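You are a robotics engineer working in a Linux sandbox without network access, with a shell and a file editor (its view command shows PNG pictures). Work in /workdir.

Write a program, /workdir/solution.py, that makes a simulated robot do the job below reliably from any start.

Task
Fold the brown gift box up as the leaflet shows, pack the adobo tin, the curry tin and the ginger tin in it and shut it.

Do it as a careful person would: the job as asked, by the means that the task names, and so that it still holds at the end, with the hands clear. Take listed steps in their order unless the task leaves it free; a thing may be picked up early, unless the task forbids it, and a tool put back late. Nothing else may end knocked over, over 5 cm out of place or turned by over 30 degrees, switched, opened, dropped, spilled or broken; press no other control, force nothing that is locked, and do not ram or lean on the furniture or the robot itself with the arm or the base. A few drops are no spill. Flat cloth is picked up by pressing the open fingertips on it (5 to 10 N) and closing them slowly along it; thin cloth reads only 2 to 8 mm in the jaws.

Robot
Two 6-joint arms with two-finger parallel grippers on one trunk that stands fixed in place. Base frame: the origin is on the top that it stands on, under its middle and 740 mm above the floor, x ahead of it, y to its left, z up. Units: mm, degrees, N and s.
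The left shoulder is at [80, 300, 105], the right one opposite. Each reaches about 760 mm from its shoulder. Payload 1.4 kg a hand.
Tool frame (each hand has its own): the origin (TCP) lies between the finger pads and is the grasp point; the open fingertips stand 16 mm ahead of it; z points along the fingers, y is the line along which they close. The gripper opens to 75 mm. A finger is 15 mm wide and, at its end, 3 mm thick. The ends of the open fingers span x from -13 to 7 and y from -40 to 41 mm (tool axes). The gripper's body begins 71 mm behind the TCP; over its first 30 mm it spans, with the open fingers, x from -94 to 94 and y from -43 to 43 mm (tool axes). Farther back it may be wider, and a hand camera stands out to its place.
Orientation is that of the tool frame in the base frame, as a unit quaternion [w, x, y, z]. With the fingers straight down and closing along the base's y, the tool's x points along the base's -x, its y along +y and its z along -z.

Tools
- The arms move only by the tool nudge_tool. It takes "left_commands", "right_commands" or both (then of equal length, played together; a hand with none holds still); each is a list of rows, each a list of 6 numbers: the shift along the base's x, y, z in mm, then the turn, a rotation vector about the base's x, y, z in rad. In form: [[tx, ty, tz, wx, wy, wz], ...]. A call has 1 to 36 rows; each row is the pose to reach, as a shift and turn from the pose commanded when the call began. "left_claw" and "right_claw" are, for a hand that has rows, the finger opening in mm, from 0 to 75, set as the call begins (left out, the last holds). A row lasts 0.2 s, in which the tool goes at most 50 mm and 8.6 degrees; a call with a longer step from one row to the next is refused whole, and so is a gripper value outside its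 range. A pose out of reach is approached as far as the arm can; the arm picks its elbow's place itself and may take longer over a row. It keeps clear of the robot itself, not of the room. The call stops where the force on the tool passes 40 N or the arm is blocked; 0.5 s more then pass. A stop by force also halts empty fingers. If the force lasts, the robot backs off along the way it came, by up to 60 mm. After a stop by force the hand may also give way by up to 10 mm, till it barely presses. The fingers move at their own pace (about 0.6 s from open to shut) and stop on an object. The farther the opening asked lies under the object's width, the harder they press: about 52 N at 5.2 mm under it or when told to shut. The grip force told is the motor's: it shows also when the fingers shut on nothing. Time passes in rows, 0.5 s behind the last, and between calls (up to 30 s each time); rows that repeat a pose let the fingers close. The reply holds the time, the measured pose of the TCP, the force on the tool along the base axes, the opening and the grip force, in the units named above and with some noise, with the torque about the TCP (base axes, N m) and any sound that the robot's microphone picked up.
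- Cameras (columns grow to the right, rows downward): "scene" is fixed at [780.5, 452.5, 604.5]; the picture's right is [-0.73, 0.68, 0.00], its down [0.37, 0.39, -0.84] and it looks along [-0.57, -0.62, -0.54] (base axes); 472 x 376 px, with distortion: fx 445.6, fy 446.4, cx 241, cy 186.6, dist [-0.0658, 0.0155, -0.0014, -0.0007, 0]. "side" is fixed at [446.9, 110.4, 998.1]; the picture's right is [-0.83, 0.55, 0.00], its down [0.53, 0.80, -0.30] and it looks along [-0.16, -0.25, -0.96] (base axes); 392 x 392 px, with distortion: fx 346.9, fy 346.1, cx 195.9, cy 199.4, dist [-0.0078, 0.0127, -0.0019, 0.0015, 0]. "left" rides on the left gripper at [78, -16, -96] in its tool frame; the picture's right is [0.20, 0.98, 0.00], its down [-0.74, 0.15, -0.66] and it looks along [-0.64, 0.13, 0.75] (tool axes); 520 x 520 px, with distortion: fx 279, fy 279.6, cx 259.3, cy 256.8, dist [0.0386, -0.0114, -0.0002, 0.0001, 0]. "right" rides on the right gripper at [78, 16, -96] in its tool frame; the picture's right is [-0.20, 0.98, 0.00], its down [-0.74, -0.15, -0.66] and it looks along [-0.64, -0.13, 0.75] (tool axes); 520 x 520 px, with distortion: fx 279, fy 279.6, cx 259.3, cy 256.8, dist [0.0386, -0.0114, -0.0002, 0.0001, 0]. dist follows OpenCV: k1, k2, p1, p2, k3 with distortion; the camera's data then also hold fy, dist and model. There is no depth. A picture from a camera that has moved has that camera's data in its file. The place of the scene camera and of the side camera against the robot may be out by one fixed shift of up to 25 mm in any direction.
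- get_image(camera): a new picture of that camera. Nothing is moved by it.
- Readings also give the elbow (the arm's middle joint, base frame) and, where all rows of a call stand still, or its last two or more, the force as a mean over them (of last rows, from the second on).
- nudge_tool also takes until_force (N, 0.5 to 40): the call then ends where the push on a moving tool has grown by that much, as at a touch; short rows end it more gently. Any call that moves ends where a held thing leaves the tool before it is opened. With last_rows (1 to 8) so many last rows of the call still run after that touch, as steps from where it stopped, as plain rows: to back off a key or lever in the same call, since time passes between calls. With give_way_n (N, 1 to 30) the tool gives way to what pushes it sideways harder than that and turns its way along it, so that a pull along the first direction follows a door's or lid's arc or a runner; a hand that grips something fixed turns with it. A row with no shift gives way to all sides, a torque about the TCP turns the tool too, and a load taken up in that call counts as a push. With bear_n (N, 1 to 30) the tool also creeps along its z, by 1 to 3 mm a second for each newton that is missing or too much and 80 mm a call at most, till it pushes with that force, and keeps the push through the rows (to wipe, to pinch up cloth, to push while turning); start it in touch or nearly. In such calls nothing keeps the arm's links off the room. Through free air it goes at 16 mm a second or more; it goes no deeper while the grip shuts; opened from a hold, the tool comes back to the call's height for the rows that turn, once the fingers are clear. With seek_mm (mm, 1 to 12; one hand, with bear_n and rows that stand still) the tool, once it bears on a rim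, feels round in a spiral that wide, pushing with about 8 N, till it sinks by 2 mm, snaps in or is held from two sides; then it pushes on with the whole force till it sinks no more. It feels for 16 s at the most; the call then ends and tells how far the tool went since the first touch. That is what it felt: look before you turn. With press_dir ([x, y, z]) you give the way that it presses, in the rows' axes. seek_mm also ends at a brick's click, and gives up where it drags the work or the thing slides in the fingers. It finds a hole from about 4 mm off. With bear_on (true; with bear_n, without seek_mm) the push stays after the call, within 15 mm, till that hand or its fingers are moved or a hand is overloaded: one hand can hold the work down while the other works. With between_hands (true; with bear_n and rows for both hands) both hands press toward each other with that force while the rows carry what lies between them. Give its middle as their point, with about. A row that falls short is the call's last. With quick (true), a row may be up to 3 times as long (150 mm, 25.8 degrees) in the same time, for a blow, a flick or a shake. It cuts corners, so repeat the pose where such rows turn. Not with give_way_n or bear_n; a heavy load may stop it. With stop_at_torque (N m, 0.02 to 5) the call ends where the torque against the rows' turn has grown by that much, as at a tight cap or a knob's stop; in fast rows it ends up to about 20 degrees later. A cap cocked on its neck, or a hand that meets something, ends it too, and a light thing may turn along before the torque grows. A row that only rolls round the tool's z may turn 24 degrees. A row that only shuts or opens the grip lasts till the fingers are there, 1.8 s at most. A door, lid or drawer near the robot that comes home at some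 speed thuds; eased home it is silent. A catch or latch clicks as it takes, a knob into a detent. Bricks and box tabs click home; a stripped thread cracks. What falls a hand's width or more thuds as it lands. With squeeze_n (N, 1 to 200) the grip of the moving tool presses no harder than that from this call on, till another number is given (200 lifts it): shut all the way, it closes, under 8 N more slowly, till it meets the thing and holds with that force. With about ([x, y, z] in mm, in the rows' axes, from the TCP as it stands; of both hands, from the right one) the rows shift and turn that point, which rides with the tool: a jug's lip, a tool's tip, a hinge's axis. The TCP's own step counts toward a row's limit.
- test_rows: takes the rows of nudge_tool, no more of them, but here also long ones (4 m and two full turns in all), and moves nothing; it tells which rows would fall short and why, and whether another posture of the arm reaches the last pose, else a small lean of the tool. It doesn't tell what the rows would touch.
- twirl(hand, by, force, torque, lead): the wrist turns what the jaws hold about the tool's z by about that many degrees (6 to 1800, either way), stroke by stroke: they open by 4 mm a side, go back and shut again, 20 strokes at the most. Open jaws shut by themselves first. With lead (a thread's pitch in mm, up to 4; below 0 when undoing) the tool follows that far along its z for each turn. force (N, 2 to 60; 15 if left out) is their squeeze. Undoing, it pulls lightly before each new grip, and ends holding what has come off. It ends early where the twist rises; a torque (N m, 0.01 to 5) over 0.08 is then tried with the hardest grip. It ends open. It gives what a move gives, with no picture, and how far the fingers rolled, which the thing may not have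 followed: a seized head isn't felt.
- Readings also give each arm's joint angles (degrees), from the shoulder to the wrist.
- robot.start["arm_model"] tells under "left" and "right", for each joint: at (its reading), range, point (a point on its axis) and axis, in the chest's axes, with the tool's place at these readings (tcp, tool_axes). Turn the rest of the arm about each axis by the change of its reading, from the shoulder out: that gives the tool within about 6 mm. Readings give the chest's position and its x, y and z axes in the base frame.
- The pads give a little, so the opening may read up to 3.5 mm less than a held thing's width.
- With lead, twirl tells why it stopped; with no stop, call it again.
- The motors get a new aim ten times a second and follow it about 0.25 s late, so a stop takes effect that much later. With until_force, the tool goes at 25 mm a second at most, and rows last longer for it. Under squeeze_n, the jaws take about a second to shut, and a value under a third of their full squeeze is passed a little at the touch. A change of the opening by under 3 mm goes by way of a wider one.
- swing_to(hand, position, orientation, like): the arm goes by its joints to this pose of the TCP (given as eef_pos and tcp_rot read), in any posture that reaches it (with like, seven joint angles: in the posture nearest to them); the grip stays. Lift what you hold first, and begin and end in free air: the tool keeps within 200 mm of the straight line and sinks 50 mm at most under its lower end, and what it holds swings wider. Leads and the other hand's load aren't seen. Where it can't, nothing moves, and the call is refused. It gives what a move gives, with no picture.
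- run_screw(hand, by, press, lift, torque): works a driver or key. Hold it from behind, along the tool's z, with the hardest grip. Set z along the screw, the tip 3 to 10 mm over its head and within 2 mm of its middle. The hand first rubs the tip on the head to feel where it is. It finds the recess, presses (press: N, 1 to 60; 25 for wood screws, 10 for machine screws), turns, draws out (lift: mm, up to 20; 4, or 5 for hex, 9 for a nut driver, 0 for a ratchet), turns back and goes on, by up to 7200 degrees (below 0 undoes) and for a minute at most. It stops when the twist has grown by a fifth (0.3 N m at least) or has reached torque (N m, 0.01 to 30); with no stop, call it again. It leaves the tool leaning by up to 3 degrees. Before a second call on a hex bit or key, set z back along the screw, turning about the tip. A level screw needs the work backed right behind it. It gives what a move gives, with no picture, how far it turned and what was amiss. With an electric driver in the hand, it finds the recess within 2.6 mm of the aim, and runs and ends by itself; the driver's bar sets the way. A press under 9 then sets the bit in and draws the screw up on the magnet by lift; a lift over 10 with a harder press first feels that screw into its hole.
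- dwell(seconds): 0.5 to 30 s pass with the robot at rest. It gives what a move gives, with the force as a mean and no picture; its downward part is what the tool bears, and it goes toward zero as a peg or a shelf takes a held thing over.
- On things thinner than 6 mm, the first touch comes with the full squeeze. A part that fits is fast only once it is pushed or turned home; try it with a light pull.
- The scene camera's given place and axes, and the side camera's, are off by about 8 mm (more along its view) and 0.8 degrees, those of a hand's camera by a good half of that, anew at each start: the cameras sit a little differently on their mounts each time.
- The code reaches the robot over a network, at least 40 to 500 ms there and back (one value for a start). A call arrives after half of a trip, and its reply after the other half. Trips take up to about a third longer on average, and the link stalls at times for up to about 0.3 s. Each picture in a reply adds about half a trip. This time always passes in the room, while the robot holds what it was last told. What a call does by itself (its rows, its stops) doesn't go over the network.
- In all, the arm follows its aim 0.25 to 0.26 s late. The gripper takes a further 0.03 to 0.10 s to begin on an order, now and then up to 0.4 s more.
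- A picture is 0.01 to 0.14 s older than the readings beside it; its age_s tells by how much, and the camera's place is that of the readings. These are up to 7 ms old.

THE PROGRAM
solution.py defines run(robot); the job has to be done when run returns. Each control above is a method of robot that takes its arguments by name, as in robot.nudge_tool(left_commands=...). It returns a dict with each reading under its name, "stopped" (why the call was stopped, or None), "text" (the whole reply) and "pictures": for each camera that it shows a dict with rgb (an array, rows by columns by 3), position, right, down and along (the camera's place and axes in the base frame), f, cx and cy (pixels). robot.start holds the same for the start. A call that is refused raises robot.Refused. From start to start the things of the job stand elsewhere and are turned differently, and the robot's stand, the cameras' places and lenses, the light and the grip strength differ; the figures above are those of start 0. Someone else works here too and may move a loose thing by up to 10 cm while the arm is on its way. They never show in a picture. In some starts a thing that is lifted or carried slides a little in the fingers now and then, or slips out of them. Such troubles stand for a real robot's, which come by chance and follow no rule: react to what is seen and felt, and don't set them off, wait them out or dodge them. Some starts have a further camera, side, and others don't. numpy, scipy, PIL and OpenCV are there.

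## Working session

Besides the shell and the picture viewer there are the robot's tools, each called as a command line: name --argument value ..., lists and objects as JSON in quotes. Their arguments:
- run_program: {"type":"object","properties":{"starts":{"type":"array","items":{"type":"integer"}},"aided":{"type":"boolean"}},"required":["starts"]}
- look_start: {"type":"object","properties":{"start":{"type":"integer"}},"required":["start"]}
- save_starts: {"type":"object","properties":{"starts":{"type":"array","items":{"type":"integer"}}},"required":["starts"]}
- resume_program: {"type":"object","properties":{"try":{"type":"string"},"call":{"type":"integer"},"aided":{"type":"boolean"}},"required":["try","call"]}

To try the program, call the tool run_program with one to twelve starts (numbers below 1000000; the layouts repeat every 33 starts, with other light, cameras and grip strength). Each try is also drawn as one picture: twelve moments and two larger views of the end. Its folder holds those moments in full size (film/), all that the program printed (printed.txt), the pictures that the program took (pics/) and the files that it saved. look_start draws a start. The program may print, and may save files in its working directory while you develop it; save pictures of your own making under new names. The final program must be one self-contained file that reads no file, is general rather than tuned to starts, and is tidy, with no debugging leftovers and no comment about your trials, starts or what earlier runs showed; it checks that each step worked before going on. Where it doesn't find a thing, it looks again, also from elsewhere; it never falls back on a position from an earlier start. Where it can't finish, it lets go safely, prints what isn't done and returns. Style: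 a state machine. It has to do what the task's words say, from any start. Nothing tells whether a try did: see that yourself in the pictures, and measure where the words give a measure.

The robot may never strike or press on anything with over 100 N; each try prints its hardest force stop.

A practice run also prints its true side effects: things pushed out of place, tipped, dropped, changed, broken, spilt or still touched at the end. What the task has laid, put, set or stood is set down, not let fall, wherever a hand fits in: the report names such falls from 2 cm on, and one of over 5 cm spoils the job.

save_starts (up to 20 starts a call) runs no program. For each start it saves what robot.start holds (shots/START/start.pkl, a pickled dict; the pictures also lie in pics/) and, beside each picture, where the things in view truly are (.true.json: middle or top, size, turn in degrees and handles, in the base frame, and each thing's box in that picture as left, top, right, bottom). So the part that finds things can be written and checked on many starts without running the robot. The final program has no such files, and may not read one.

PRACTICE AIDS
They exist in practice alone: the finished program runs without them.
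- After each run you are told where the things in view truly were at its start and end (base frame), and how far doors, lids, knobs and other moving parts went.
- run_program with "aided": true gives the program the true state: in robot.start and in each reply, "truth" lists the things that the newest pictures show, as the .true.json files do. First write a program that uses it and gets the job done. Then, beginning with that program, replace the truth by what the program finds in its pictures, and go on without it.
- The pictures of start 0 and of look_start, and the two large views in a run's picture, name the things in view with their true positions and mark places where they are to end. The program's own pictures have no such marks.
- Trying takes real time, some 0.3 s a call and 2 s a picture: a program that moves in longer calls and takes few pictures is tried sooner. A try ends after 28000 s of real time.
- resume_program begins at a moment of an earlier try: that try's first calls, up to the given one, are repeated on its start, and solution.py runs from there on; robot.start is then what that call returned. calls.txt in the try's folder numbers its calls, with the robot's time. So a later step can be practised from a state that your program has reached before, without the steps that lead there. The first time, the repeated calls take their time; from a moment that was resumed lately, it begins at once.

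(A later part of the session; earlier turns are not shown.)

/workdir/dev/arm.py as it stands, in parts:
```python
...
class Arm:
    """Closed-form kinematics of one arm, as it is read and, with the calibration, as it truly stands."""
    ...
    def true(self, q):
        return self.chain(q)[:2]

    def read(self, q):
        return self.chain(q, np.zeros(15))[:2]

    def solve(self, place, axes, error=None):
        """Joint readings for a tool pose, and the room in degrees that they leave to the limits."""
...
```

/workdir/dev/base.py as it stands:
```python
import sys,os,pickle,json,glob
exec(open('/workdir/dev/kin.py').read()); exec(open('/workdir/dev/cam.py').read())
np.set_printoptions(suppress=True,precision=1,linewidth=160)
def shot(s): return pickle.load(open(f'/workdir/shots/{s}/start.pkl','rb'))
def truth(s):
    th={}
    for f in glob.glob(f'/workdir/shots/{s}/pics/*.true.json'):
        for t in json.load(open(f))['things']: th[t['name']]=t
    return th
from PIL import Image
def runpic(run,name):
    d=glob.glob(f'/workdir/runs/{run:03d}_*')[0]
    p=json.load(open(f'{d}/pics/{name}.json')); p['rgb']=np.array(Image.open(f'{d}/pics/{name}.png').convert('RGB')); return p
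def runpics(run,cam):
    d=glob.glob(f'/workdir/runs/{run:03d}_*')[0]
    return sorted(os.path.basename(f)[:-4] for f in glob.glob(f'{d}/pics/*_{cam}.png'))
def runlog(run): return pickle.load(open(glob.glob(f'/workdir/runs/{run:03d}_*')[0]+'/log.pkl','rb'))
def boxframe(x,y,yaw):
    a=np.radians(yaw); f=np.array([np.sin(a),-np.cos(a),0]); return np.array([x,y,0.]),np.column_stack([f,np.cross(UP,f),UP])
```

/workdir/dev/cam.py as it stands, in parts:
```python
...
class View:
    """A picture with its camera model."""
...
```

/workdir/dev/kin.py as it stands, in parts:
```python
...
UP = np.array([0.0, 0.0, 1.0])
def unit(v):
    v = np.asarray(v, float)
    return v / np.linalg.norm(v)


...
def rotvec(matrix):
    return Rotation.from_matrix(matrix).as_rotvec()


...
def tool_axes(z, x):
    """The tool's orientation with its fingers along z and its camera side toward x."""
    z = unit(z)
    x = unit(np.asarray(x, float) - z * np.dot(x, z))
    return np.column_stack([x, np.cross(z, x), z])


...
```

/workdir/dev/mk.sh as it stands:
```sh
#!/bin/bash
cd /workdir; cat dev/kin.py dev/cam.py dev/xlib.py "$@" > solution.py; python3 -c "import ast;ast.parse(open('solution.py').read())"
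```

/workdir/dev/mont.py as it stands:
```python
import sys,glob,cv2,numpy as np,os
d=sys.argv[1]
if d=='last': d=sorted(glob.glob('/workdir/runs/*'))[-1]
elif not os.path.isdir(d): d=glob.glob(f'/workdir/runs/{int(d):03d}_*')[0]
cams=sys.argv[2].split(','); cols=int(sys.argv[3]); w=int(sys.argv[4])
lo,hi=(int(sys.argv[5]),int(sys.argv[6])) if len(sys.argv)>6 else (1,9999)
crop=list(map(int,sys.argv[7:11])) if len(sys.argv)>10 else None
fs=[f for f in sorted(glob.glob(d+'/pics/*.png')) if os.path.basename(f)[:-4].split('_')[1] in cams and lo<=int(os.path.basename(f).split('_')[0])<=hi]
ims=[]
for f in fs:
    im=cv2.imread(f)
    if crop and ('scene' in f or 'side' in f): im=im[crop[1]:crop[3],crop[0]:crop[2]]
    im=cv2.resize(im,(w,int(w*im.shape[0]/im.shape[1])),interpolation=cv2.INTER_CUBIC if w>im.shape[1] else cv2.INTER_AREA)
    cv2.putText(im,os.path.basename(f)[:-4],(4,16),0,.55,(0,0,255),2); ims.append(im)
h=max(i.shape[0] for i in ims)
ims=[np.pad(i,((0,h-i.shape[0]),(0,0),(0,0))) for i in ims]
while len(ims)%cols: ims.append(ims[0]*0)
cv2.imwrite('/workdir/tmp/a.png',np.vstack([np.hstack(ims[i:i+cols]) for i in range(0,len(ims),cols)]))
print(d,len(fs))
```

```bash
cd /workdir; cat > dev/xlib.py <<'E'
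import pickle
np.set_printoptions(suppress=True, precision=1, linewidth=200)
HANDS = ("left", "right")
BAND = np.array([0.37, 0.85, 1.0, 0.95, 0.9, 1.0])
CAL = {'right': [1.47, -0.12, 1.0, 2.63, 3.02, -1.03, 18.63, 2.54, -1.07, -0.46, -0.63, 0.93, 0.42, -2.54, 0.0], 'left': [-0.44, 0.39, 0.34, 1.38, 0.18, 0.33, 6.51, -1.42, -1.58, 0.35, -0.65, -0.71, 0.08, -1.63, -0.0]}


def blend(a, b, t):
    return a[0] + (b[0] - a[0]) * t, Rotation.from_rotvec(rotvec(b[1] @ a[1].T) * t).as_matrix() @ a[1]


class Unreachable(Exception):
    pass


class X:
    def __init__(self, robot, state=None, model=None):
        self.robot = robot
        self.now = robot.start
        self.model = model or robot.start["arm_model"]
        self.arm = {h: Arm(self.model[h], np.array([0, 0, 105.])) for h in HANDS}
        for h in HANDS:
            self.arm[h].error = np.array(CAL[h])
        self.truth, self.log, self.n = {}, [], 0
        self.take(robot.start)
        self.sent = {h: self.q(h) for h in HANDS}
        self.goal = {h: self.q(h) for h in HANDS}
        if state:
            self.sent, self.goal = ({h: np.array(v) for h, v in d.items()} for d in state[:2])
            self.n = state[2]

    def take(self, reply):
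        if "left_eef_pos" in reply:
            self.now = reply
        for t in reply.get("truth", []) or []:
            self.truth[t["name"].replace("brown gift box ", "")] = t
        return reply

    def q(self, h):
        return np.array(self.now[h + "_joint angles"], float)[Arm.JOINTS]

    def pose(self, h):
        return self.arm[h].true(self.q(h))

    def aim(self, h):
        return self.arm[h].true(self.goal[h])

    def force(self, h):
        return np.array(self.now[h + "_wrist_force"], float)

    def send(self, cmds, claws=None, **kw):
        n = max(len(c) for c in cmds.values())
        for i in range(0, n, 36):
            args, ends = dict(kw), {}
            for h, c in cmds.items():
                c = np.array((list(c) + [c[-1]] * n)[i:min(n, i + 36)])
                p0, r0 = self.arm[h].read(self.sent[h])
                p, r = self.arm[h].read(c)
                args[h + "_commands"] = np.c_[p - p0, Rotation.from_matrix(r @ r0.T).as_rotvec()].tolist()
                ends[h] = c[-1]
                if claws and h in claws and i == 0:
                    args[h + "_claw"] = claws[h]
            reply = self.take(self.robot.nudge_tool(**args))
            self.sent.update(ends)
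            extra = [l for l in reply["text"].split("\n") if any(w in l for w in ("short", "sound", "click", "thud", "heard", "micro"))]
            if extra: print("   !!", self.n + 1, extra)
            if reply["stopped"]:
                print("STOPPED", self.n + 1, reply["stopped"])
                for h in cmds:
                    self.sent[h] = self.goal[h] = self.q(h)
            self.note("nudge", reply)
            if reply["stopped"]:
                break
        return reply

    def note(self, kind, reply):
        self.n += 1
        self.log.append({"kind": kind, "n": self.n, "state": [{h: v.tolist() for h, v in d.items()} for d in (self.sent, self.goal)] + [self.n],
                         "reply": {k: v for k, v in reply.items() if k != "pictures"}})

    def playq(self, paths, claws=None, **kw):
        cmds = {}
        for h, qs in paths.items():
            lead, last, out = self.sent[h] - self.goal[h], self.goal[h], []
            for q in qs:
                lead = np.clip(lead + 3 * (q - last), np.minimum(-BAND, lead), np.maximum(BAND, lead))
                last = q
                out.append(q + lead)
            cmds[h] = out
            self.goal[h] = last
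        return self.send(cmds, claws, **kw)

    def ik(self, h, pose):
        q, room = self.arm[h].solve(np.array(pose[0], float), pose[1])
        if room < 3:
            raise Unreachable(f"{h} {pose[0]} z={pose[1][:, 2]} q={q} room={room:.1f}")
        return q

    def route(self, h, poses, mm=25, deg=5):
        out, a = [], self.aim(h)
        for b in poses:
            b = (np.array(b[0], float), b[1])
            n = max(1, math.ceil(np.linalg.norm(b[0] - a[0]) / mm), math.ceil(np.degrees(np.linalg.norm(rotvec(b[1] @ a[1].T))) / deg))
            out += [self.ik(h, blend(a, b, (i + 1) / n)) for i in range(n)]
            a = b
        return out

    def jroute(self, h, qb):
        qa, n = self.goal[h], 1
        while True:
            qs = qa + (qb - qa) * np.linspace(0, 1, n + 1)[:, None]
            p, r = self.arm[h].true(qs)
            if np.linalg.norm(np.diff(p, axis=0), axis=1).max() < 30 and Rotation.from_matrix(r[1:] @ r[:-1].transpose(0, 2, 1)).magnitude().max() < 0.085:
                return list(qs[1:])
            n += 1 + n // 4

    def go(self, h, *poses, mm=25, deg=5, claw=None, **kw):
        return self.playq({h: self.route(h, poses, mm, deg)}, None if claw is None else {h: claw}, **kw)

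    def fly(self, h, pose, claw=None):
        return self.playq({h: self.jroute(h, self.ik(h, pose))}, None if claw is None else {h: claw})

    def both(self, left, right, mm=25, deg=5, claws=None, **kw):
        return self.playq({"left": self.route("left", left, mm, deg), "right": self.route("right", right, mm, deg)}, claws, **kw)

    def by(self, h, d, **kw):
        p, r = self.aim(h)
        return self.go(h, (p + np.array(d, float), r), **kw)

    def claw(self, h, gap, rows=4, **kw):
        return self.playq({h: [self.goal[h]] * rows}, {h: gap}, **kw)

    def settle(self, h, times=1):
        for _ in range(times):
            q = self.q(h); e = self.goal[h] - q; lead = self.sent[h] - q
            cmd = np.where(abs(e) < 0.12, self.sent[h], np.where(e * lead > 0.5 * BAND * abs(e), self.sent[h] + e, self.goal[h] + np.sign(e) * BAND * 0.9))
            self.send({h: [cmd, cmd]})

    def pic(self, *cams):
        for cam in cams:
            reply = self.take(self.robot.get_image(camera=cam))
            self.note("pic " + cam, reply)
        return View(reply["pictures"][cam])

    def save(self):
        pickle.dump({"log": self.log, "model": self.model, "start": {k: v for k, v in self.robot.start.items() if k != "pictures"}}, open("log.pkl", "wb"))

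    def show(self, tag, h, tip=(0, 0, 16)):
        p, r = self.pose(h); a, ar = self.aim(h); c, B = self.box()
        p, a = p + r @ tip, a + ar @ tip
        print(f"{self.n} {tag} {h[0]} tip={B.T @ (p - c)} err={B.T @ (p - a)} F={(B.T @ self.force(h)).round()} gap={self.now[h + '_finger_gap']:.0f}", self.state())

    def state(self):
        b = self.truth["brown gift box"]
        short = lambda k: "".join(w[0] for w in k.split())
        return f"box {b['centre'][0]:.0f},{b['centre'][1]:.0f},{b['centre'][2]:.0f} y{b['yaw']:.0f} t{b['tilt']} " + " ".join(f"{short(k)}={t['now']:.0f}" for k, t in sorted(self.truth.items()) if "now" in t and abs(t["now"]) > 0.5)

    def box(self):
        b = self.truth["brown gift box"]
        yaw = math.radians(b["yaw"])
        f = np.array([math.sin(yaw), -math.cos(yaw), 0])
        return np.array([*b["centre"][:2], 0.0]), np.column_stack([f, np.cross(UP, f), UP])

    def P(self, f, u, z):
        c, B = self.box()
        return c + B @ [f, u, z]


def run(robot):
    x = X(robot, *RESUME) if "RESUME" in globals() else X(robot)
    try:
        main(x)
    except Unreachable as e:
        print("UNREACHABLE", e)
    finally:
        x.save()
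E
sed -i 's#dev/cam.py dev/xlib.py#dev/cam.py dev/arm.py dev/xlib.py#' dev/mk.sh
cat > dev/e4.py <<'E'

def main(x):
    c, B = x.box(); f, u = B[:, 0], B[:, 1]
    P = lambda a, b, z: c + B @ [a, b, z]
    p = P(0, 30, 100); rad = unit((p - [60, 300, 0]) * [1, 1, 0])
    Rl = tool_axes(-UP + 0.3 * rad, -rad)
    L = lambda z: (P(0, 30, z) - Rl @ [0, 0, 16], Rl)
    x.fly("left", L(90), claw=0); x.go("left", L(15)); x.show("L", "left"); x.settle("left"); x.show("L", "left")
    x.go("left", L(-25), mm=8); x.show("Lpress", "left")
    for tilt, gap in ((25, 75), (0, 75), (25, 0)):
        t = math.radians(tilt)
        Rr = tool_axes(u * math.sin(t) - UP * math.cos(t) + 0.1 * f, -f)
        s = -np.sign(Rr[:, 1] @ u)
        tip = np.array([0, s * gap / 2 if gap else -3 * s, 16.])
        T = lambda a, b, z: (x.P(a, b, z) - Rr @ tip, Rr)
        x.fly("right", T(0, -250, 40), claw=gap); x.go("right", T(0, -250, 10)); x.settle("right"); x.show("R", "right", tip)
        x.go("right", T(0, -250, -4), mm=5); x.show("dn", "right", tip)
        x.pic("right")
        x.go("right", T(0, -226, -4), mm=5); x.show("in", "right", tip)
        x.pic("right")
        for z in (0, 4, 8, 14, 22, 32):
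            x.go("right", T(0, -226 + z * z / 200, z), mm=3); x.show("up", "right", tip)
        x.pic("right")
        x.go("right", T(0, -260, 45))
        x.show("off", "right", tip)
E
dev/mk.sh dev/e4.py; cat > dev/out.sh <<'E'
#!/bin/bash
cat $(ls -d /workdir/runs/*|tail -1)/printed.txt
E
chmod +x dev/out.sh
```

```text
(no output)
```

run_program --starts '[24]' --aided true

```text
start 24: the program ran to its end; ended at 59 s after 49 calls; force stops 0; side effects: gift box is still touched; picture: runs/007_start24/film.png
truly, at the start (base frame, mm): brown gift box middle [325.0, 6.0, 2.0], turned 112.0 degrees; adobo tin middle [277.0, 308.0, 17.0], turned 20.0 degrees; brown gift box inside top [321.0, 4.0, 3.0], turned 112.0 degrees; curry tin middle [234.0, 385.0, 17.0], turned 29.0 degrees; ginger tin middle [192.0, 462.0, 17.0], turned 38.0 degrees; brown gift box left inner wall middle [401.0, -187.0, 2.0], turned to 0.0 degrees (shut 90.0, open 0.0); brown gift box left wall top middle [388.0, -154.0, 2.0], turned to 0.0 degrees (shut 90.0, open 0.0); brown gift box left outer wall middle [375.0, -121.0, 2.0], turned to 0.0 degrees (shut 90.0, open 0.0); brown gift box left back ear middle [284.0, -149.0, 2.0], turned to 0.0 degrees (shut 90.0, open 0.0); brown gift box left front ear middle [461.0, -79.0, 2.0], turned to -0.0 degrees (shut 90.0, open 0.0); white tin board middle [234.0, 385.0, 4.0], turned 29.0 degrees; brown gift box left lid wing middle [189.0, -173.0, 2.0], turned to 0.0 degrees (shut 90.0, open 0.0); brown gift box back wall middle [235.0, -30.0, 2.0], turned to -0.0 degrees (shut 90.0, open 0.0); brown gift box front wall middle [414.0, 41.0, 2.0], turned to 0.0 degrees (shut 90.0, open 0.0); brown gift box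 lid middle [147.0, -65.0, 2.0], turned to -0.0 degrees (shut 90.0, open 0.0); brown gift box tuck flap middle [62.0, -99.0, 2.0], turned to -0.0 degrees (shut 90.0, open 0.0)
truly, at the end (base frame, mm): brown gift box middle [325.0, 5.0, 2.0], turned 112.0 degrees; adobo tin middle [277.0, 308.0, 17.0], turned 20.0 degrees; brown gift box inside top [322.0, 4.0, 3.0], turned 112.0 degrees; curry tin middle [234.0, 385.0, 17.0], turned 29.0 degrees; ginger tin middle [192.0, 462.0, 17.0], turned 38.0 degrees; brown gift box left inner wall middle [402.0, -187.0, 2.0], turned to 0.0 degrees (shut 90.0, open 0.0); brown gift box front wall middle [415.0, 41.0, 2.0], turned to 0.0 degrees (shut 90.0, open 0.0); brown gift box back wall middle [235.0, -30.0, 2.0], turned to 0.0 degrees (shut 90.0, open 0.0); brown gift box right outer wall middle [275.0, 132.0, 2.0], turned to 0.0 degrees (shut 90.0, open 0.0); brown gift box left wall top middle [389.0, -155.0, 2.0], turned to -0.1 degrees (shut 90.0, open 0.0); brown gift box right front ear middle [366.0, 160.0, 2.0], turned to 0.0 degrees (shut 90.0, open 0.0); brown gift box right back ear middle [189.0, 90.0, 2.0], turned to 0.0 degrees (shut 90.0, open 0.0); brown gift box left outer wall middle [375.0, -121.0, 2.0], turned to 0.0 degrees (shut 90.0, open 0.0); brown gift box right wall top middle [262.0, 165.0, 2.0], turned to -0.0 degrees (shut 90.0, open 0.0); brown gift box left back ear middle [284.0, -149.0, 2.0], turned to 0.0 degrees (shut 90.0, open 0.0); brown gift box left front ear middle [461.0, -79.0, 2.0], turned to 0.0 degrees (shut 90.0, open 0.0)
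truly, parts that move: brown gift box left inner wall turns from 90 (shut) to 0 (open) degrees: 0 at the start, 0 to 0.1 on the way, 0 at the end; brown gift box left wall top turns from 90 (shut) to 0 (open) degrees: 0 at the start, -0.1 to 0 on the way, -0.1 at the end; brown gift box left outer wall turns from 90 (shut) to 0 (open) degrees: 0 at the start, 0 to 0 on the way, 0 at the end; brown gift box left back ear turns from 90 (shut) to 0 (open) degrees: 0 at the start, 0 to 0 on the way, 0 at the end; brown gift box left front ear turns from 90 (shut) to 0 (open) degrees: -0 at the start, -0 to -0 on the way, 0 at the end; brown gift box left lid wing turns from 90 (shut) to 0 (open) degrees: 0 at the start, 0 to 0 on the way, 0 at the end; brown gift box back wall turns from 90 (shut) to 0 (open) degrees: -0 at the start, -0 to -0 on the way, 0 at the end; brown gift box front wall turns from 90 (shut) to 0 (open) degrees: 0 at the start, 0 to 0 on the way, 0 at the end
y112 t0 
14 up r tip=[  -0.  -225.9   11.7] err=[-0.  -0.2  3.7] F=[-3.  0. -3.] gap=75 box 325,6,2 y112 t0 
15 up r tip=[  -1.2 -224.9   15.6] err=[-1.2  0.1  1.6] F=[-2.  0. -2.] gap=75 box 325,6,2 y112 t0 
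16 up r tip=[  -2.4 -223.2   19.8] err=[-2.4  0.3 -2.2] F=[-1. -1. -2.] gap=75 box 325,6,2 y112 t0 
17 up r tip=[  -2.6 -219.8   27.5] err=[-2.6  1.  -4.5] F=[-1. -0. -2.] gap=75 box 325,6,2 y112 t0 
19 off r tip=[   3.9 -261.8   46.7] err=[ 3.9 -1.8  1.7] F=[-4.  2. -1.] gap=75 box 325,6,2 y112 t0 
22 R r tip=[   2.1 -249.8    7.8] err=[ 2.1  0.2 -2.2] F=[-5.  0.  0.] gap=75 box 325,6,2 y112 t0 
23 dn r tip=[   5.6 -249.3    4.7] err=[5.6 0.7 8.7] F=[ 3. -2. 13.] gap=75 box 325,6,2 y112 t0 
25 in r tip=[   4.9 -246.     9. ] err=[  4.9 -20.   13. ] F=[ 0. -7. 12.] gap=75 box 325,6,2 y112 t0 
27 up r tip=[   4.2 -237.9   10.3] err=[  4.2 -11.9  10.3] F=[ 0. -1.  1.] gap=75 box 325,6,2 y112 t0 
28 up r tip=[   0.  -227.1    9.3] err=[ 0.  -1.1  5.3] F=[-3. -1. -2.] gap=75 box 325,6,2 y112 t0 
29 up r tip=[  -1.5 -226.8   10.7] err=[-1.5 -1.1  2.7] F=[-3.  0. -2.] gap=75 box 325,6,2 y112 t0 
30 up r tip=[  -1.5 -226.7   15.1] err=[-1.5 -1.7  1.1] F=[-2. -0. -2.] gap=75 box 325,6,2 y112 t0 
31 up r tip=[  -1.4 -225.    20.3] err=[-1.8 -2.4 -1.7] F=[-1. -1. -3.] gap=75 box 325,5,2 y112 t0 
32 up r tip=[  -2.4 -223.    28. ] err=[-2.4 -2.1 -4. ] F=[-1. -0. -3.] gap=75 box 325,5,2 y112 t0 
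34 off r tip=[  -1.5 -260.7   41.2] err=[-1.5 -0.7 -3.8] F=[ 1.  0. -3.] gap=75 box 325,5,2 y112 t0 
37 R r tip=[   5.4 -250.8    8.8] err=[ 5.4 -0.8 -1.2] F=[-5.  3. -0.] gap=0 box 325,5,2 y112 t0 
38 dn r tip=[   5.8 -250.6    5.7] err=[ 5.8 -0.6  9.7] F=[ 4. -5. 10.] gap=0 box 325,5,2 y112 t0 
40 in r tip=[   6.8 -244.     6.4] err=[  6.8 -18.   10.4] F=[ 2. -8.  8.] gap=0 box 325,5,2 y112 t0 
42 up r tip=[   6.5 -233.4    7.5] err=[ 6.5 -7.4  7.5] F=[ 0. -2.  1.] gap=0 box 325,5,2 y112 t0 
43 up r tip=[   1.1 -226.4   12. ] err=[ 1.1 -0.5  8. ] F=[-4.  2. -1.] gap=0 box 325,5,2 y112 t0 
44 up r tip=[   0.3 -224.9   14.3] err=[0.3 0.8 6.3] F=[-4.  1. -1.] gap=0 box 325,5,2 y112 t0 
45 up r tip=[  -0.5 -224.6   17.2] err=[-0.5  0.4  3.2] F=[-3.  1. -2.] gap=0 box 325,5,2 y112 t0 
46 up r tip=[  -0.6 -223.    22. ] err=[-0.6  0.6 -0. ] F=[-2. -1. -2.] gap=0 box 325,5,2 y112 t0 
47 up r tip=[  -1.6 -220.5   28.6] err=[-1.6  0.4 -3.4] F=[-1. -2. -3.] gap=0 box 325,5,2 y112 t0 
49 off r tip=[   1.9 -258.5   46.8] err=[1.9 1.5 1.8] F=[-5.  2. -2.] gap=0 box 325,5,2 y112 t0
```

```bash
cd /workdir; dev/out.sh | head -9;  python3 dev/mont.py last right 3 520 1 45
```

```text
2 L l tip=[-6.  37.7 13.3] err=[-6.   7.7 -1.7] F=[1. 0. 1.] gap=0 box 325,6,2 y112 t0 
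3 L l tip=[ 1.5 24.4 14.6] err=[ 1.5 -5.6 -0.4] F=[0. 1. 2.] gap=0 box 325,6,2 y112 t0 
4 Lpress l tip=[ 2.2 24.2  2.6] err=[ 2.2 -5.8 27.6] F=[-2.  3. 21.] gap=0 box 325,6,2 y112 t0 
7 R r tip=[   3.5 -250.9    8.4] err=[ 3.5 -0.9 -1.6] F=[ 3. -1.  0.] gap=75 box 325,6,2 y112 t0 
8 dn r tip=[   3.6 -250.5    4.7] err=[ 3.6 -0.5  8.7] F=[ 3. -4. 10.] gap=75 box 325,6,2 y112 t0 
10 in r tip=[   4.1 -245.9    5. ] err=[  4.1 -19.9   9. ] F=[ 3. -7.  8.] gap=75 box 325,6,2 y112 t0 
12 up r tip=[   3.6 -235.     6. ] err=[ 3.6 -9.   6. ] F=[-3. -2. -1.] gap=75 box 325,6,2 y112 t0 
13 up r tip=[   0.1 -226.9   10.8] err=[ 0.1 -1.   6.8] F=[-4. -0. -2.] gap=75 box 325,6,2 y112 t0 
14 up r tip=[  -0.  -225.9   11.7] err=[-0.  -0.2  3.7] F=[-3.  0. -3.] gap=75 box 325,6,2 y112 t0 
/workdir/runs/007_start24 6
```

View /workdir/tmp/a.png

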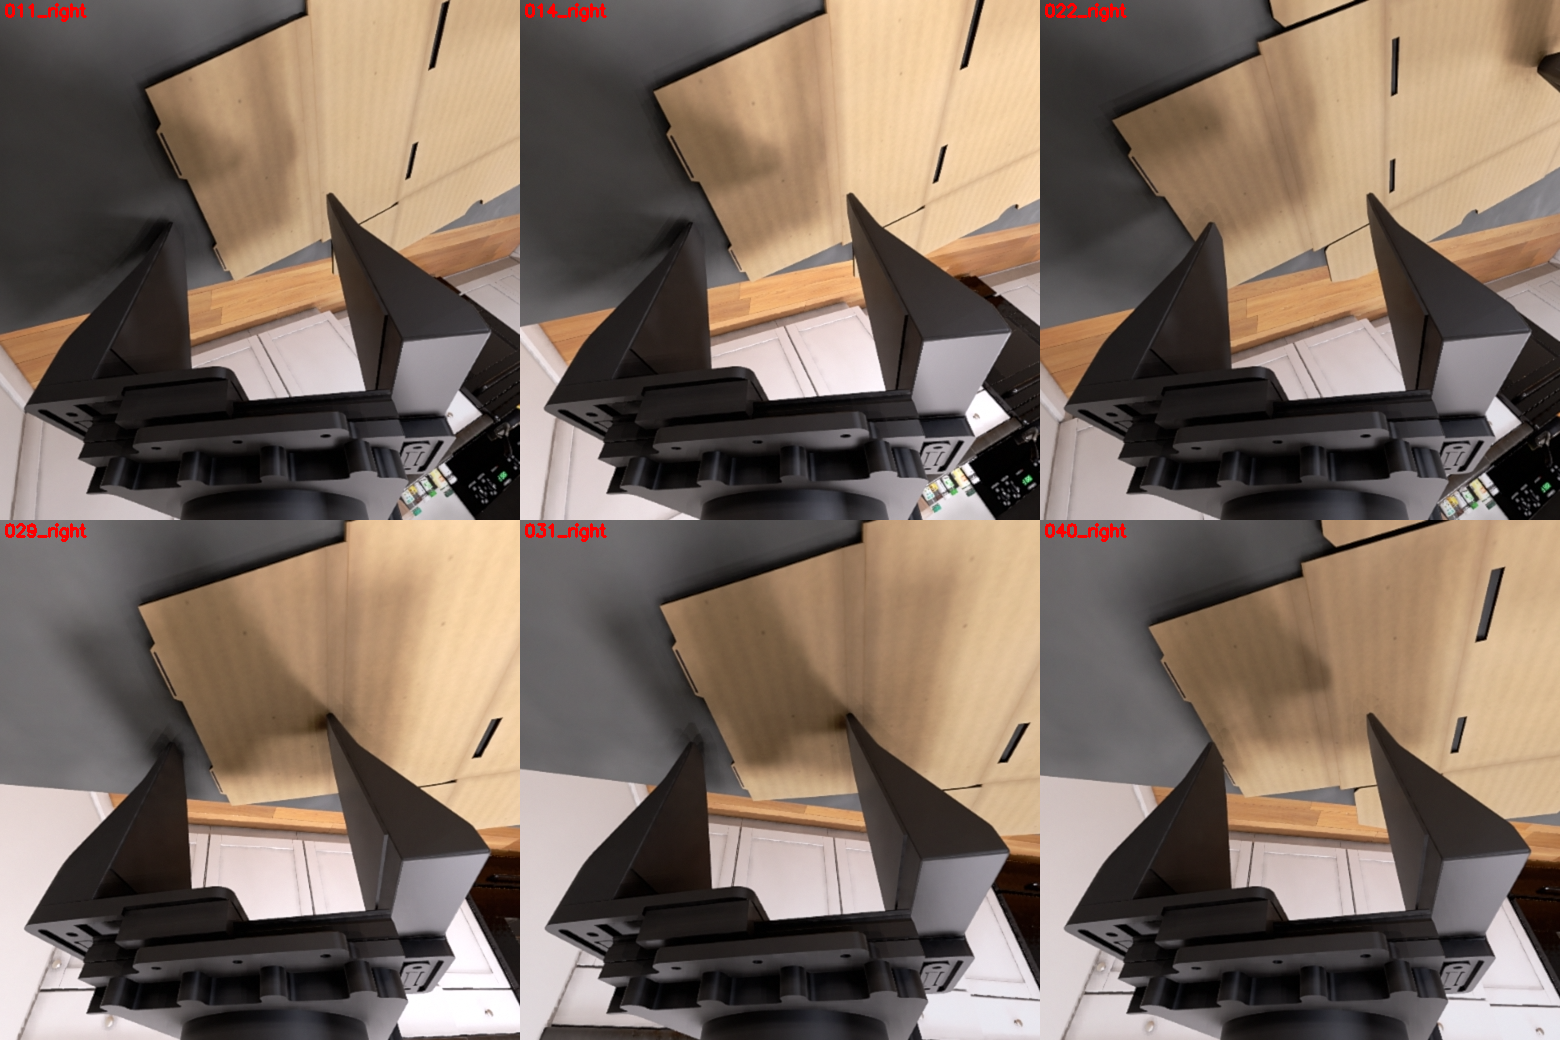

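```bash
cd /workdir; cat > dev/e5.py <<'E'

def main(x):
    q0 = np.array([30, 20, 90, 55, 90, 0.])
    x.playq({h: x.jroute(h, q0 * [0.3, 1, 1, 1, 1, 1]) for h in HANDS})
    q0 = q0 * [0.3, 1, 1, 1, 1, 1]
    def put(d, rows=1):
        last = {h: x.sent[h] for h in HANDS}
        x.send({h: [last[h] + (q0 + d - last[h]) * (i + 1) / rows for i in range(rows)] for h in HANDS})
    s = np.array([.5, 1, 1, 1, 1, 1])
    for d in list(np.arange(-2, 2.01, .25)) + list(np.arange(1.75, -2.01, -.25)):
        put(d * s)
    for i in range(3):
        x.note("dwell", x.take(x.robot.dwell(seconds=2)))
    for d in (0, -2, 1, -2, 2, -2, 0.5, 1.5, 2.5, 1, 0, -1):
        put(d * s * [1, 1, -1, 1, 1, 1])
    for rows in (2, 4, 8):
        for d in (4, -4):
            put(d * s * [1, 1, -1, 1, 1, 1], rows * 2)
            x.note("dwell", x.take(x.robot.dwell(seconds=1)))
E
dev/mk.sh dev/e5.py
```

```text
(no output)
```

run_program --starts '[24]' --aided true

```text
start 24: the program ran to its end; ended at 78 s after 61 calls; force stops 0; side effects: none; picture: runs/008_start24/film.png
truly, at the start (base frame, mm): brown gift box middle [325.0, 6.0, 2.0], turned 112.0 degrees; adobo tin middle [277.0, 308.0, 17.0], turned 20.0 degrees; brown gift box inside top [321.0, 4.0, 3.0], turned 112.0 degrees; curry tin middle [234.0, 385.0, 17.0], turned 29.0 degrees; ginger tin middle [192.0, 462.0, 17.0], turned 38.0 degrees; brown gift box left inner wall middle [401.0, -187.0, 2.0], turned to 0.0 degrees (shut 90.0, open 0.0); brown gift box left wall top middle [388.0, -154.0, 2.0], turned to 0.0 degrees (shut 90.0, open 0.0); brown gift box left outer wall middle [375.0, -121.0, 2.0], turned to 0.0 degrees (shut 90.0, open 0.0); brown gift box left back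 ear middle [284.0, -149.0, 2.0], turned to 0.0 degrees (shut 90.0, open 0.0); brown gift box left front ear middle [461.0, -79.0, 2.0], turned to -0.0 degrees (shut 90.0, open 0.0); white tin board middle [234.0, 385.0, 4.0], turned 29.0 degrees; brown gift box left lid wing middle [189.0, -173.0, 2.0], turned to 0.0 degrees (shut 90.0, open 0.0); brown gift box back wall middle [235.0, -30.0, 2.0], turned to -0.0 degrees (shut 90.0, open 0.0); brown gift box front wall middle [414.0, 41.0, 2.0], turned to 0.0 degrees (shut 90.0, open 0.0); brown gift box lid middle [147.0, -65.0, 2.0], turned to -0.0 degrees (shut 90.0, open 0.0); brown gift box tuck flap middle [62.0, -99.0, 2.0], turned to -0.0 degrees (shut 90.0, open 0.0)
truly, at the end (base frame, mm): brown gift box middle [325.0, 6.0, 2.0], turned 112.0 degrees; adobo tin middle [277.0, 308.0, 17.0], turned 20.0 degrees; brown gift box inside top [321.0, 4.0, 3.0], turned 112.0 degrees; curry tin middle [234.0, 385.0, 17.0], turned 29.0 degrees; ginger tin middle [192.0, 462.0, 17.0], turned 38.0 degrees; brown gift box left inner wall middle [401.0, -187.0, 2.0], turned to 0.0 degrees (shut 90.0, open 0.0); brown gift box left wall top middle [388.0, -154.0, 2.0], turned to 0.0 degrees (shut 90.0, open 0.0); brown gift box right front ear middle [366.0, 161.0, 2.0], turned to -0.0 degrees (shut 90.0, open 0.0); brown gift box left outer wall middle [375.0, -121.0, 2.0], turned to 0.0 degrees (shut 90.0, open 0.0); brown gift box left front ear middle [461.0, -79.0, 2.0], turned to -0.0 degrees (shut 90.0, open 0.0); brown gift box left back ear middle [284.0, -149.0, 2.0], turned to 0.0 degrees (shut 90.0, open 0.0); brown gift box right wall top middle [261.0, 166.0, 2.0], turned to 0.0 degrees (shut 90.0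, open 0.0); brown gift box right inner wall middle [248.0, 198.0, 2.0], turned to 0.0 degrees (shut 90.0, open 0.0); brown gift box right outer wall middle [275.0, 132.0, 2.0], turned to 0.0 degrees (shut 90.0, open 0.0); brown gift box front wall middle [414.0, 41.0, 2.0], turned to 0.0 degrees (shut 90.0, open 0.0); white tin board middle [234.0, 385.0, 4.0], turned 29.0 degrees
truly, parts that move: brown gift box left inner wall turns from 90 (shut) to 0 (open) degrees: 0 at the start, 0 to 0 on the way, 0 at the end; brown gift box left wall top turns from 90 (shut) to 0 (open) degrees: 0 at the start, 0 to 0 on the way, 0 at the end; brown gift box left outer wall turns from 90 (shut) to 0 (open) degrees: 0 at the start, 0 to 0 on the way, 0 at the end; brown gift box left back ear turns from 90 (shut) to 0 (open) degrees: 0 at the start, 0 to 0 on the way, 0 at the end; brown gift box left front ear turns from 90 (shut) to 0 (open) degrees: -0 at the start, -0 to -0 on the way, -0 at the end; brown gift box left lid wing turns from 90 (shut) to 0 (open) degrees: 0 at the start, 0 to 0 on the way, 0 at the end; brown gift box back wall turns from 90 (shut) to 0 (open) degrees: -0 at the start, -0 to -0 on the way, -0 at the end; brown gift box front wall turns from 90 (shut) to 0 (open) degrees: 0 at the start, 0 to 0 on the way, 0 at the end
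```

```bash
cd /workdir; cat > tmp/an3.py <<'E'
exec(open('dev/base.py').read())
L=runlog(8)['log']; J=[0,1,3,4,5,6]
W,H=1500,150; im=np.full((H*6,W,3),255,np.uint8)
for h,col in (('left',(255,0,0)),('right',(0,0,255))):
    C=np.array([e['state'][0][h] for e in L]); Q=np.array([np.array(e['reply'][h+'_joint angles'])[J] for e in L]); q0=np.array([9,20,90,55,90,0])
    for j in range(6):
        for D,c in ((C,(0,160,0)),(Q,col)):
            pts=np.c_[np.arange(len(C))*24+10,H*j+H/2-(D[:,j]-q0[j])*16*(2 if j==0 else 1)].astype(np.int32); cv2.polylines(im,[pts],False,c)
            for p in pts: cv2.circle(im,tuple(p),2,c,-1)
cv2.imwrite('tmp/a.png',im)
E
python3 tmp/an3.py
```

```text
(no output)
```

View /workdir/tmp/a.png

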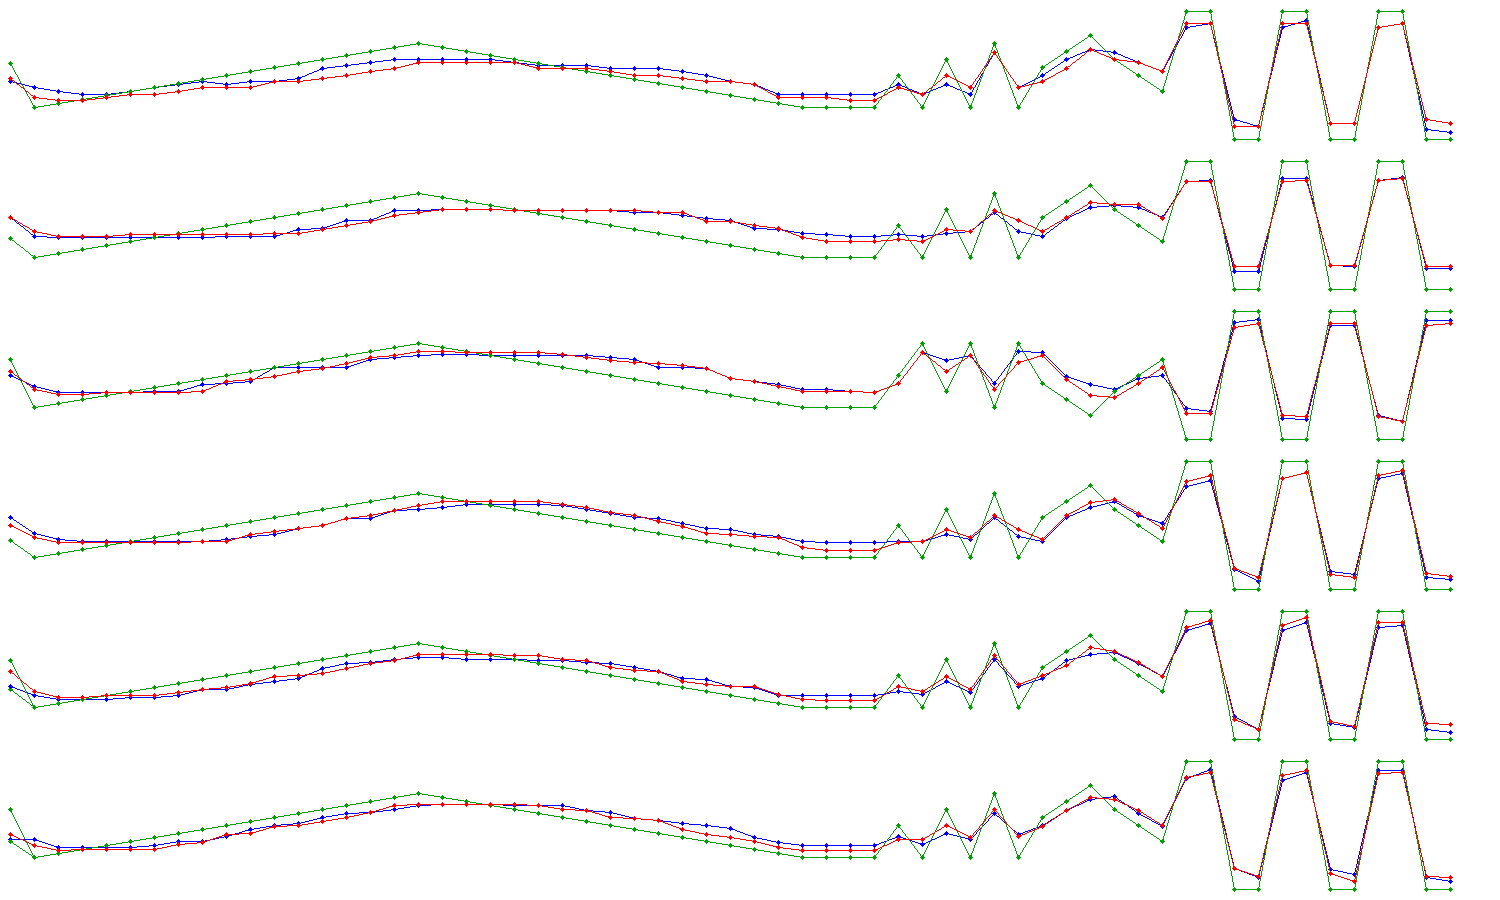

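```bash
cd /workdir; sed -i 's/^BAND = .*/BAND = np.array([0.35, 1.05, 0.85, 0.75, 0.7, 0.75])/' dev/xlib.py
python3 - <<'E'
s=open('/workdir/dev/xlib.py').read()
s=s.replace("def playq(self, paths, claws=None, **kw):","def playq(self, paths, claws=None, hold=2, comp=3, **kw):").replace("lead + 3 * (q - last)","lead + comp * (q - last)").replace("cmds[h] = out\n","cmds[h] = out + out[-1:] * hold\n")
s=s.replace("self.send({h: [cmd, cmd]})","self.send({h: [cmd] * 3})")
open('/workdir/dev/xlib.py','w').write(s)
E
cat > dev/e4.py <<'E'

def main(x):
    c, B = x.box(); f, u = B[:, 0], B[:, 1]
    P = lambda a, b, z: c + B @ [a, b, z]
    p = P(0, 30, 100); rad = unit((p - [60, 300, 0]) * [1, 1, 0])
    Rl = tool_axes(-UP + 0.3 * rad, -rad)
    L = lambda z: (P(0, 30, z) - Rl @ [0, 0, 16], Rl)
    x.fly("left", L(90), claw=0); x.go("left", L(15)); x.show("L", "left"); x.settle("left"); x.show("L", "left")
    x.go("left", L(-25), mm=8)
    for tilt, gap in ((12, 75), (32, 75)):
        t = math.radians(tilt)
        Rr = tool_axes(u * math.sin(t) - UP * math.cos(t) + 0.1 * f, -f)
        s = -np.sign(Rr[:, 1] @ u)
        tip = np.array([0, s * gap / 2 if gap else -3 * s, 16.])
        T = lambda a, b, z: (x.P(a, b, z) - Rr @ tip, Rr)
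        x.fly("right", T(0, -243, 30), claw=gap); x.go("right", T(0, -243, 12)); x.settle("right"); x.show("R", "right", tip)
        x.go("right", T(0, -243, 2), mm=3); x.show("dn", "right", tip)
        x.go("right", T(0, -215, 0), mm=5, comp=0); x.show("in", "right", tip)
        x.pic("right")
        for z in (3, 6, 9, 12, 16, 22, 30):
            x.go("right", T(0, -215, z), mm=1, comp=0); x.show("up", "right", tip)
        x.pic("right")
        x.go("right", T(0, -260, 40))
        x.show("off", "right", tip)
E
dev/mk.sh dev/e4.py
```

```text
(no output)
```

run_program --starts '[24]' --aided true

```text
start 24: the program ran to its end; ended at 62 s after 34 calls; force stops 0; side effects: gift box is still touched; picture: runs/009_start24/film.png
truly, at the start (base frame, mm): brown gift box middle [325.0, 6.0, 2.0], turned 112.0 degrees; adobo tin middle [277.0, 308.0, 17.0], turned 20.0 degrees; brown gift box inside top [321.0, 4.0, 3.0], turned 112.0 degrees; curry tin middle [234.0, 385.0, 17.0], turned 29.0 degrees; ginger tin middle [192.0, 462.0, 17.0], turned 38.0 degrees; brown gift box left inner wall middle [401.0, -187.0, 2.0], turned to 0.0 degrees (shut 90.0, open 0.0); brown gift box left wall top middle [388.0, -154.0, 2.0], turned to 0.0 degrees (shut 90.0, open 0.0); brown gift box left outer wall middle [375.0, -121.0, 2.0], turned to 0.0 degrees (shut 90.0, open 0.0); brown gift box left back ear middle [284.0, -149.0, 2.0], turned to 0.0 degrees (shut 90.0, open 0.0); brown gift box left front ear middle [461.0, -79.0, 2.0], turned to -0.0 degrees (shut 90.0, open 0.0); white tin board middle [234.0, 385.0, 4.0], turned 29.0 degrees; brown gift box left lid wing middle [189.0, -173.0, 2.0], turned to 0.0 degrees (shut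 90.0, open 0.0); brown gift box back wall middle [235.0, -30.0, 2.0], turned to -0.0 degrees (shut 90.0, open 0.0); brown gift box front wall middle [414.0, 41.0, 2.0], turned to 0.0 degrees (shut 90.0, open 0.0); brown gift box lid middle [147.0, -65.0, 2.0], turned to -0.0 degrees (shut 90.0, open 0.0); brown gift box tuck flap middle [62.0, -99.0, 2.0], turned to -0.0 degrees (shut 90.0, open 0.0)
truly, at the end (base frame, mm): brown gift box middle [325.0, 5.0, 2.0], turned 112.0 degrees; adobo tin middle [277.0, 308.0, 17.0], turned 20.0 degrees; brown gift box inside top [321.0, 4.0, 3.0], turned 112.0 degrees; curry tin middle [234.0, 385.0, 17.0], turned 29.0 degrees; ginger tin middle [192.0, 462.0, 17.0], turned 38.0 degrees; brown gift box left inner wall middle [402.0, -187.0, 3.0], turned to 0.9 degrees (shut 90.0, open 0.0); brown gift box left wall top middle [389.0, -154.0, 2.0], turned to 0.8 degrees (shut 90.0, open 0.0); brown gift box right outer wall middle [275.0, 132.0, 2.0], turned to 0.0 degrees (shut 90.0, open 0.0); brown gift box back wall middle [235.0, -30.0, 2.0], turned to 0.0 degrees (shut 90.0, open 0.0); brown gift box front wall middle [415.0, 41.0, 2.0], turned to 0.0 degrees (shut 90.0, open 0.0); brown gift box left outer wall middle [375.0, -121.0, 2.0], turned to 0.0 degrees (shut 90.0, open 0.0); brown gift box right back ear middle [189.0, 90.0, 2.0], turned to 0.0 degrees (shut 90.0, open 0.0); brown gift box right front ear middle [366.0, 160.0, 2.0], turned to 0.0 degrees (shut 90.0, open 0.0); brown gift box right wall top middle [262.0, 165.0, 2.0], turned to -0.0 degrees (shut 90.0, open 0.0); brown gift box left back ear middle [284.0, -149.0, 2.0], turned to 0.0 degrees (shut 90.0, open 0.0); brown gift box left front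 ear middle [461.0, -79.0, 2.0], turned to 0.0 degrees (shut 90.0, open 0.0)
truly, parts that move: brown gift box left inner wall turns from 90 (shut) to 0 (open) degrees: 0 at the start, 0 to 1.2 on the way, 0.9 at the end; brown gift box left wall top turns from 90 (shut) to 0 (open) degrees: 0 at the start, 0 to 1.1 on the way, 0.8 at the end; brown gift box left outer wall turns from 90 (shut) to 0 (open) degrees: 0 at the start, 0 to 2.4 on the way, 0 at the end; brown gift box left back ear turns from 90 (shut) to 0 (open) degrees: 0 at the start, 0 to 0 on the way, 0 at the end; brown gift box left front ear turns from 90 (shut) to 0 (open) degrees: -0 at the start, -0 to -0 on the way, 0 at the end; brown gift box left lid wing turns from 90 (shut) to 0 (open) degrees: 0 at the start, 0 to 0 on the way, 0 at the end; brown gift box back wall turns from 90 (shut) to 0 (open) degrees: -0 at the start, -0 to -0 on the way, 0 at the end; brown gift box front wall turns from 90 (shut) to 0 (open) degrees: 0 at the start, 0 to 0 on the way, 0 at the end
t0 
3 L l tip=[-0.5 31.3 13.5] err=[-0.5  1.3 -1.5] F=[ 1. -2.  1.] gap=0 box 325,6,2 y112 t0 
7 R r tip=[  -0.1 -242.7   12.4] err=[-0.1  0.3  0.4] F=[ 3. -1.  0.] gap=75 box 325,6,2 y112 t0 
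8 dn r tip=[  -1.3 -242.     3.7] err=[-1.3  1.   1.7] F=[-1. -2.  4.] gap=75 box 325,6,2 y112 t0 
9 in r tip=[  -1.  -239.6    3.3] err=[ -1.  -24.6   3.3] F=[ 4. -6.  9.] gap=75 box 325,6,2 y112 t0 
11 up r tip=[  -1.  -239.6    3.3] err=[ -1.  -24.6   0.3] F=[ 2. -6.  7.] gap=75 box 325,6,2 y112 t0 
12 up r tip=[  -0.9 -239.5    3.9] err=[ -0.9 -24.5  -2.1] F=[ 1. -6.  4.] gap=75 box 325,6,2 y112 t0 
13 up r tip=[  -1.3 -237.7    3.8] err=[ -1.3 -22.7  -5.2] F=[-1. -4.  5.] gap=75 box 325,6,2 y112 t0 
14 up r tip=[  -1.6 -234.7    3.7] err=[ -1.6 -19.7  -8.3] F=[-2. -4. -1.] gap=75 box 325,6,2 y112 t0 
15 up r tip=[  -1.8 -233.7    4.1] err=[ -1.8 -18.7 -11.9] F=[-2. -5. -1.] gap=75 box 325,6,2 y112 t0 
16 up r tip=[  -2.4 -233.6    6.5] err=[ -2.4 -18.6 -15.5] F=[-3. -4. -2.] gap=75 box 325,6,2 y112 t0 low=1
17 up r tip=[  -2.6 -233.5   11.7] err=[ -2.6 -18.5 -18.3] F=[-2. -3. -2.] gap=75 box 325,6,2 y112 t0 liw=1 low=2 lwt=1
19 off r tip=[  -2.3 -260.1   36.2] err=[-2.3 -0.1 -3.8] F=[-5.  2. -1.] gap=75 box 325,6,2 y112 t0 liw=1 lwt=1
22 R r tip=[  -0.4 -243.1   11.5] err=[-0.4 -0.1 -0.5] F=[ 1. -0. -3.] gap=75 box 325,6,2 y112 t0 liw=1 lwt=1
23 dn r tip=[  -0.8 -242.9    5.1] err=[-0.8  0.1  3.1] F=[ 1. -1.  6.] gap=75 box 325,6,2 y112 t0 liw=1 lwt=1
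24 in r tip=[  -0.1 -238.9    4.8] err=[ -0.1 -23.9   4.8] F=[ 2. -9. 11.] gap=75 box 325,6,2 y112 t0 liw=1 lwt=1
26 up r tip=[   0.3 -237.7    4.8] err=[ -0.1 -23.6   1.8] F=[ 2. -9.  8.] gap=75 box 325,5,2 y112 t0 liw=1 lwt=1
27 up r tip=[  -0.1 -237.9    5.4] err=[ -0.1 -22.9  -0.6] F=[ 2. -8.  7.] gap=75 box 325,5,2 y112 t0 liw=1 lwt=1
28 up r tip=[  -0.1 -233.8    5.1] err=[ -0.1 -18.8  -3.9] F=[ 0. -6.  5.] gap=75 box 325,5,2 y112 t0 liw=1 lwt=1
29 up r tip=[  -0.5 -233.6    5.2] err=[ -0.5 -18.6  -6.8] F=[-3. -5.  2.] gap=75 box 325,5,2 y112 t0 liw=1 lwt=1
30 up r tip=[  -0.6 -233.6    6.2] err=[ -0.6 -18.6  -9.8] F=[-3. -4.  0.] gap=75 box 325,5,2 y112 t0 liw=1 lwt=1
31 up r tip=[  -1.1 -233.5    6.3] err=[ -1.1 -18.5 -15.7] F=[-3. -4. -1.] gap=75 box 325,5,2 y112 t0 liw=1 lwt=1
32 up r tip=[  -0.6 -233.    12. ] err=[ -0.6 -18.  -18. ] F=[-3. -3. -2.] gap=75 box 325,5,2 y112 t0 liw=1 low=2 lwt=1
34 off r tip=[  -3.9 -264.6   37.4] err=[-3.9 -4.6 -2.6] F=[-5.  4. -1.] gap=75 box 325,5,2 y112 t0 liw=1 lwt=1
```

```bash
cd /workdir
cat > dev/e6.py <<'E'

def main(x):
    c, B = x.box(); f, u = B[:, 0], B[:, 1]
    P = lambda a, b, z: c + B @ [a, b, z]
    p = P(0, 30, 100); rad = unit((p - [60, 300, 0]) * [1, 1, 0])
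    Rl = tool_axes(-UP + 0.4 * rad, -rad)
    L = lambda z: (P(0, 50, z) - Rl @ [0, 0, 16], Rl)
    x.fly("left", L(90), claw=0); x.go("left", L(15))
    x.go("left", L(-25), mm=8)
    tip = np.array([0, 0, 16.])
    def T(a, b, z, tilt=8):
        t = math.radians(tilt)
        Rr = tool_axes(u * math.sin(t) - UP * math.cos(t) + 0.15 * f, -f)
        return x.P(a, b, z) - Rr @ tip, Rr
    def S(tag): x.show(tag, "right", tip)
    F = -88
    x.fly("right", T(F, -170, 30), claw=0); x.go("right", T(F, -170, 12)); x.settle("right")
    x.go("right", T(F, -170, 3), mm=3); x.pic("right")
    x.go("right", T(F, -142, 6), mm=5); S("in")
    for b, z in ((-142, 16), (-140, 26), (-135, 32)):
        x.go("right", T(F, b, z), mm=2); S("up")
    x.pic("right")
    for b, z, t in ((-125, 35, 15), (-103, 40, 20), (-80, 40, 30), (-55, 25, 40)):
        x.go("right", T(F, b, z, t), mm=4); S("fold")
        x.go("right", T(F, -150, 40, 15), mm=10); S("  off")
    x.pic("right")
    x.note("d", x.take(x.robot.dwell(seconds=10))); S("10s")
    x.note("d", x.take(x.robot.dwell(seconds=30))); S("40s")
    x.go("right", T(0, -246, 40)); x.go("right", T(0, -246, 12)); x.settle("right")
    x.go("right", T(0, -246, 3), mm=3); x.pic("right")
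    x.go("right", T(0, -216, 6), mm=5); S("in")
    for b, z in ((-216, 20), (-214, 34), (-205, 45)):
        x.go("right", T(0, b, z), mm=2); S("up")
    for b, z, t in ((-170, 45, 25), (-135, 45, 32), (-106, 45, 35)):
        x.go("right", T(0, b, z, t), mm=4); S("fold")
    x.pic("right", "scene")
    x.go("right", T(0, -230, 45, 25), mm=10); S("  off")
E
dev/mk.sh dev/e6.py
```

```text
(no output)
```

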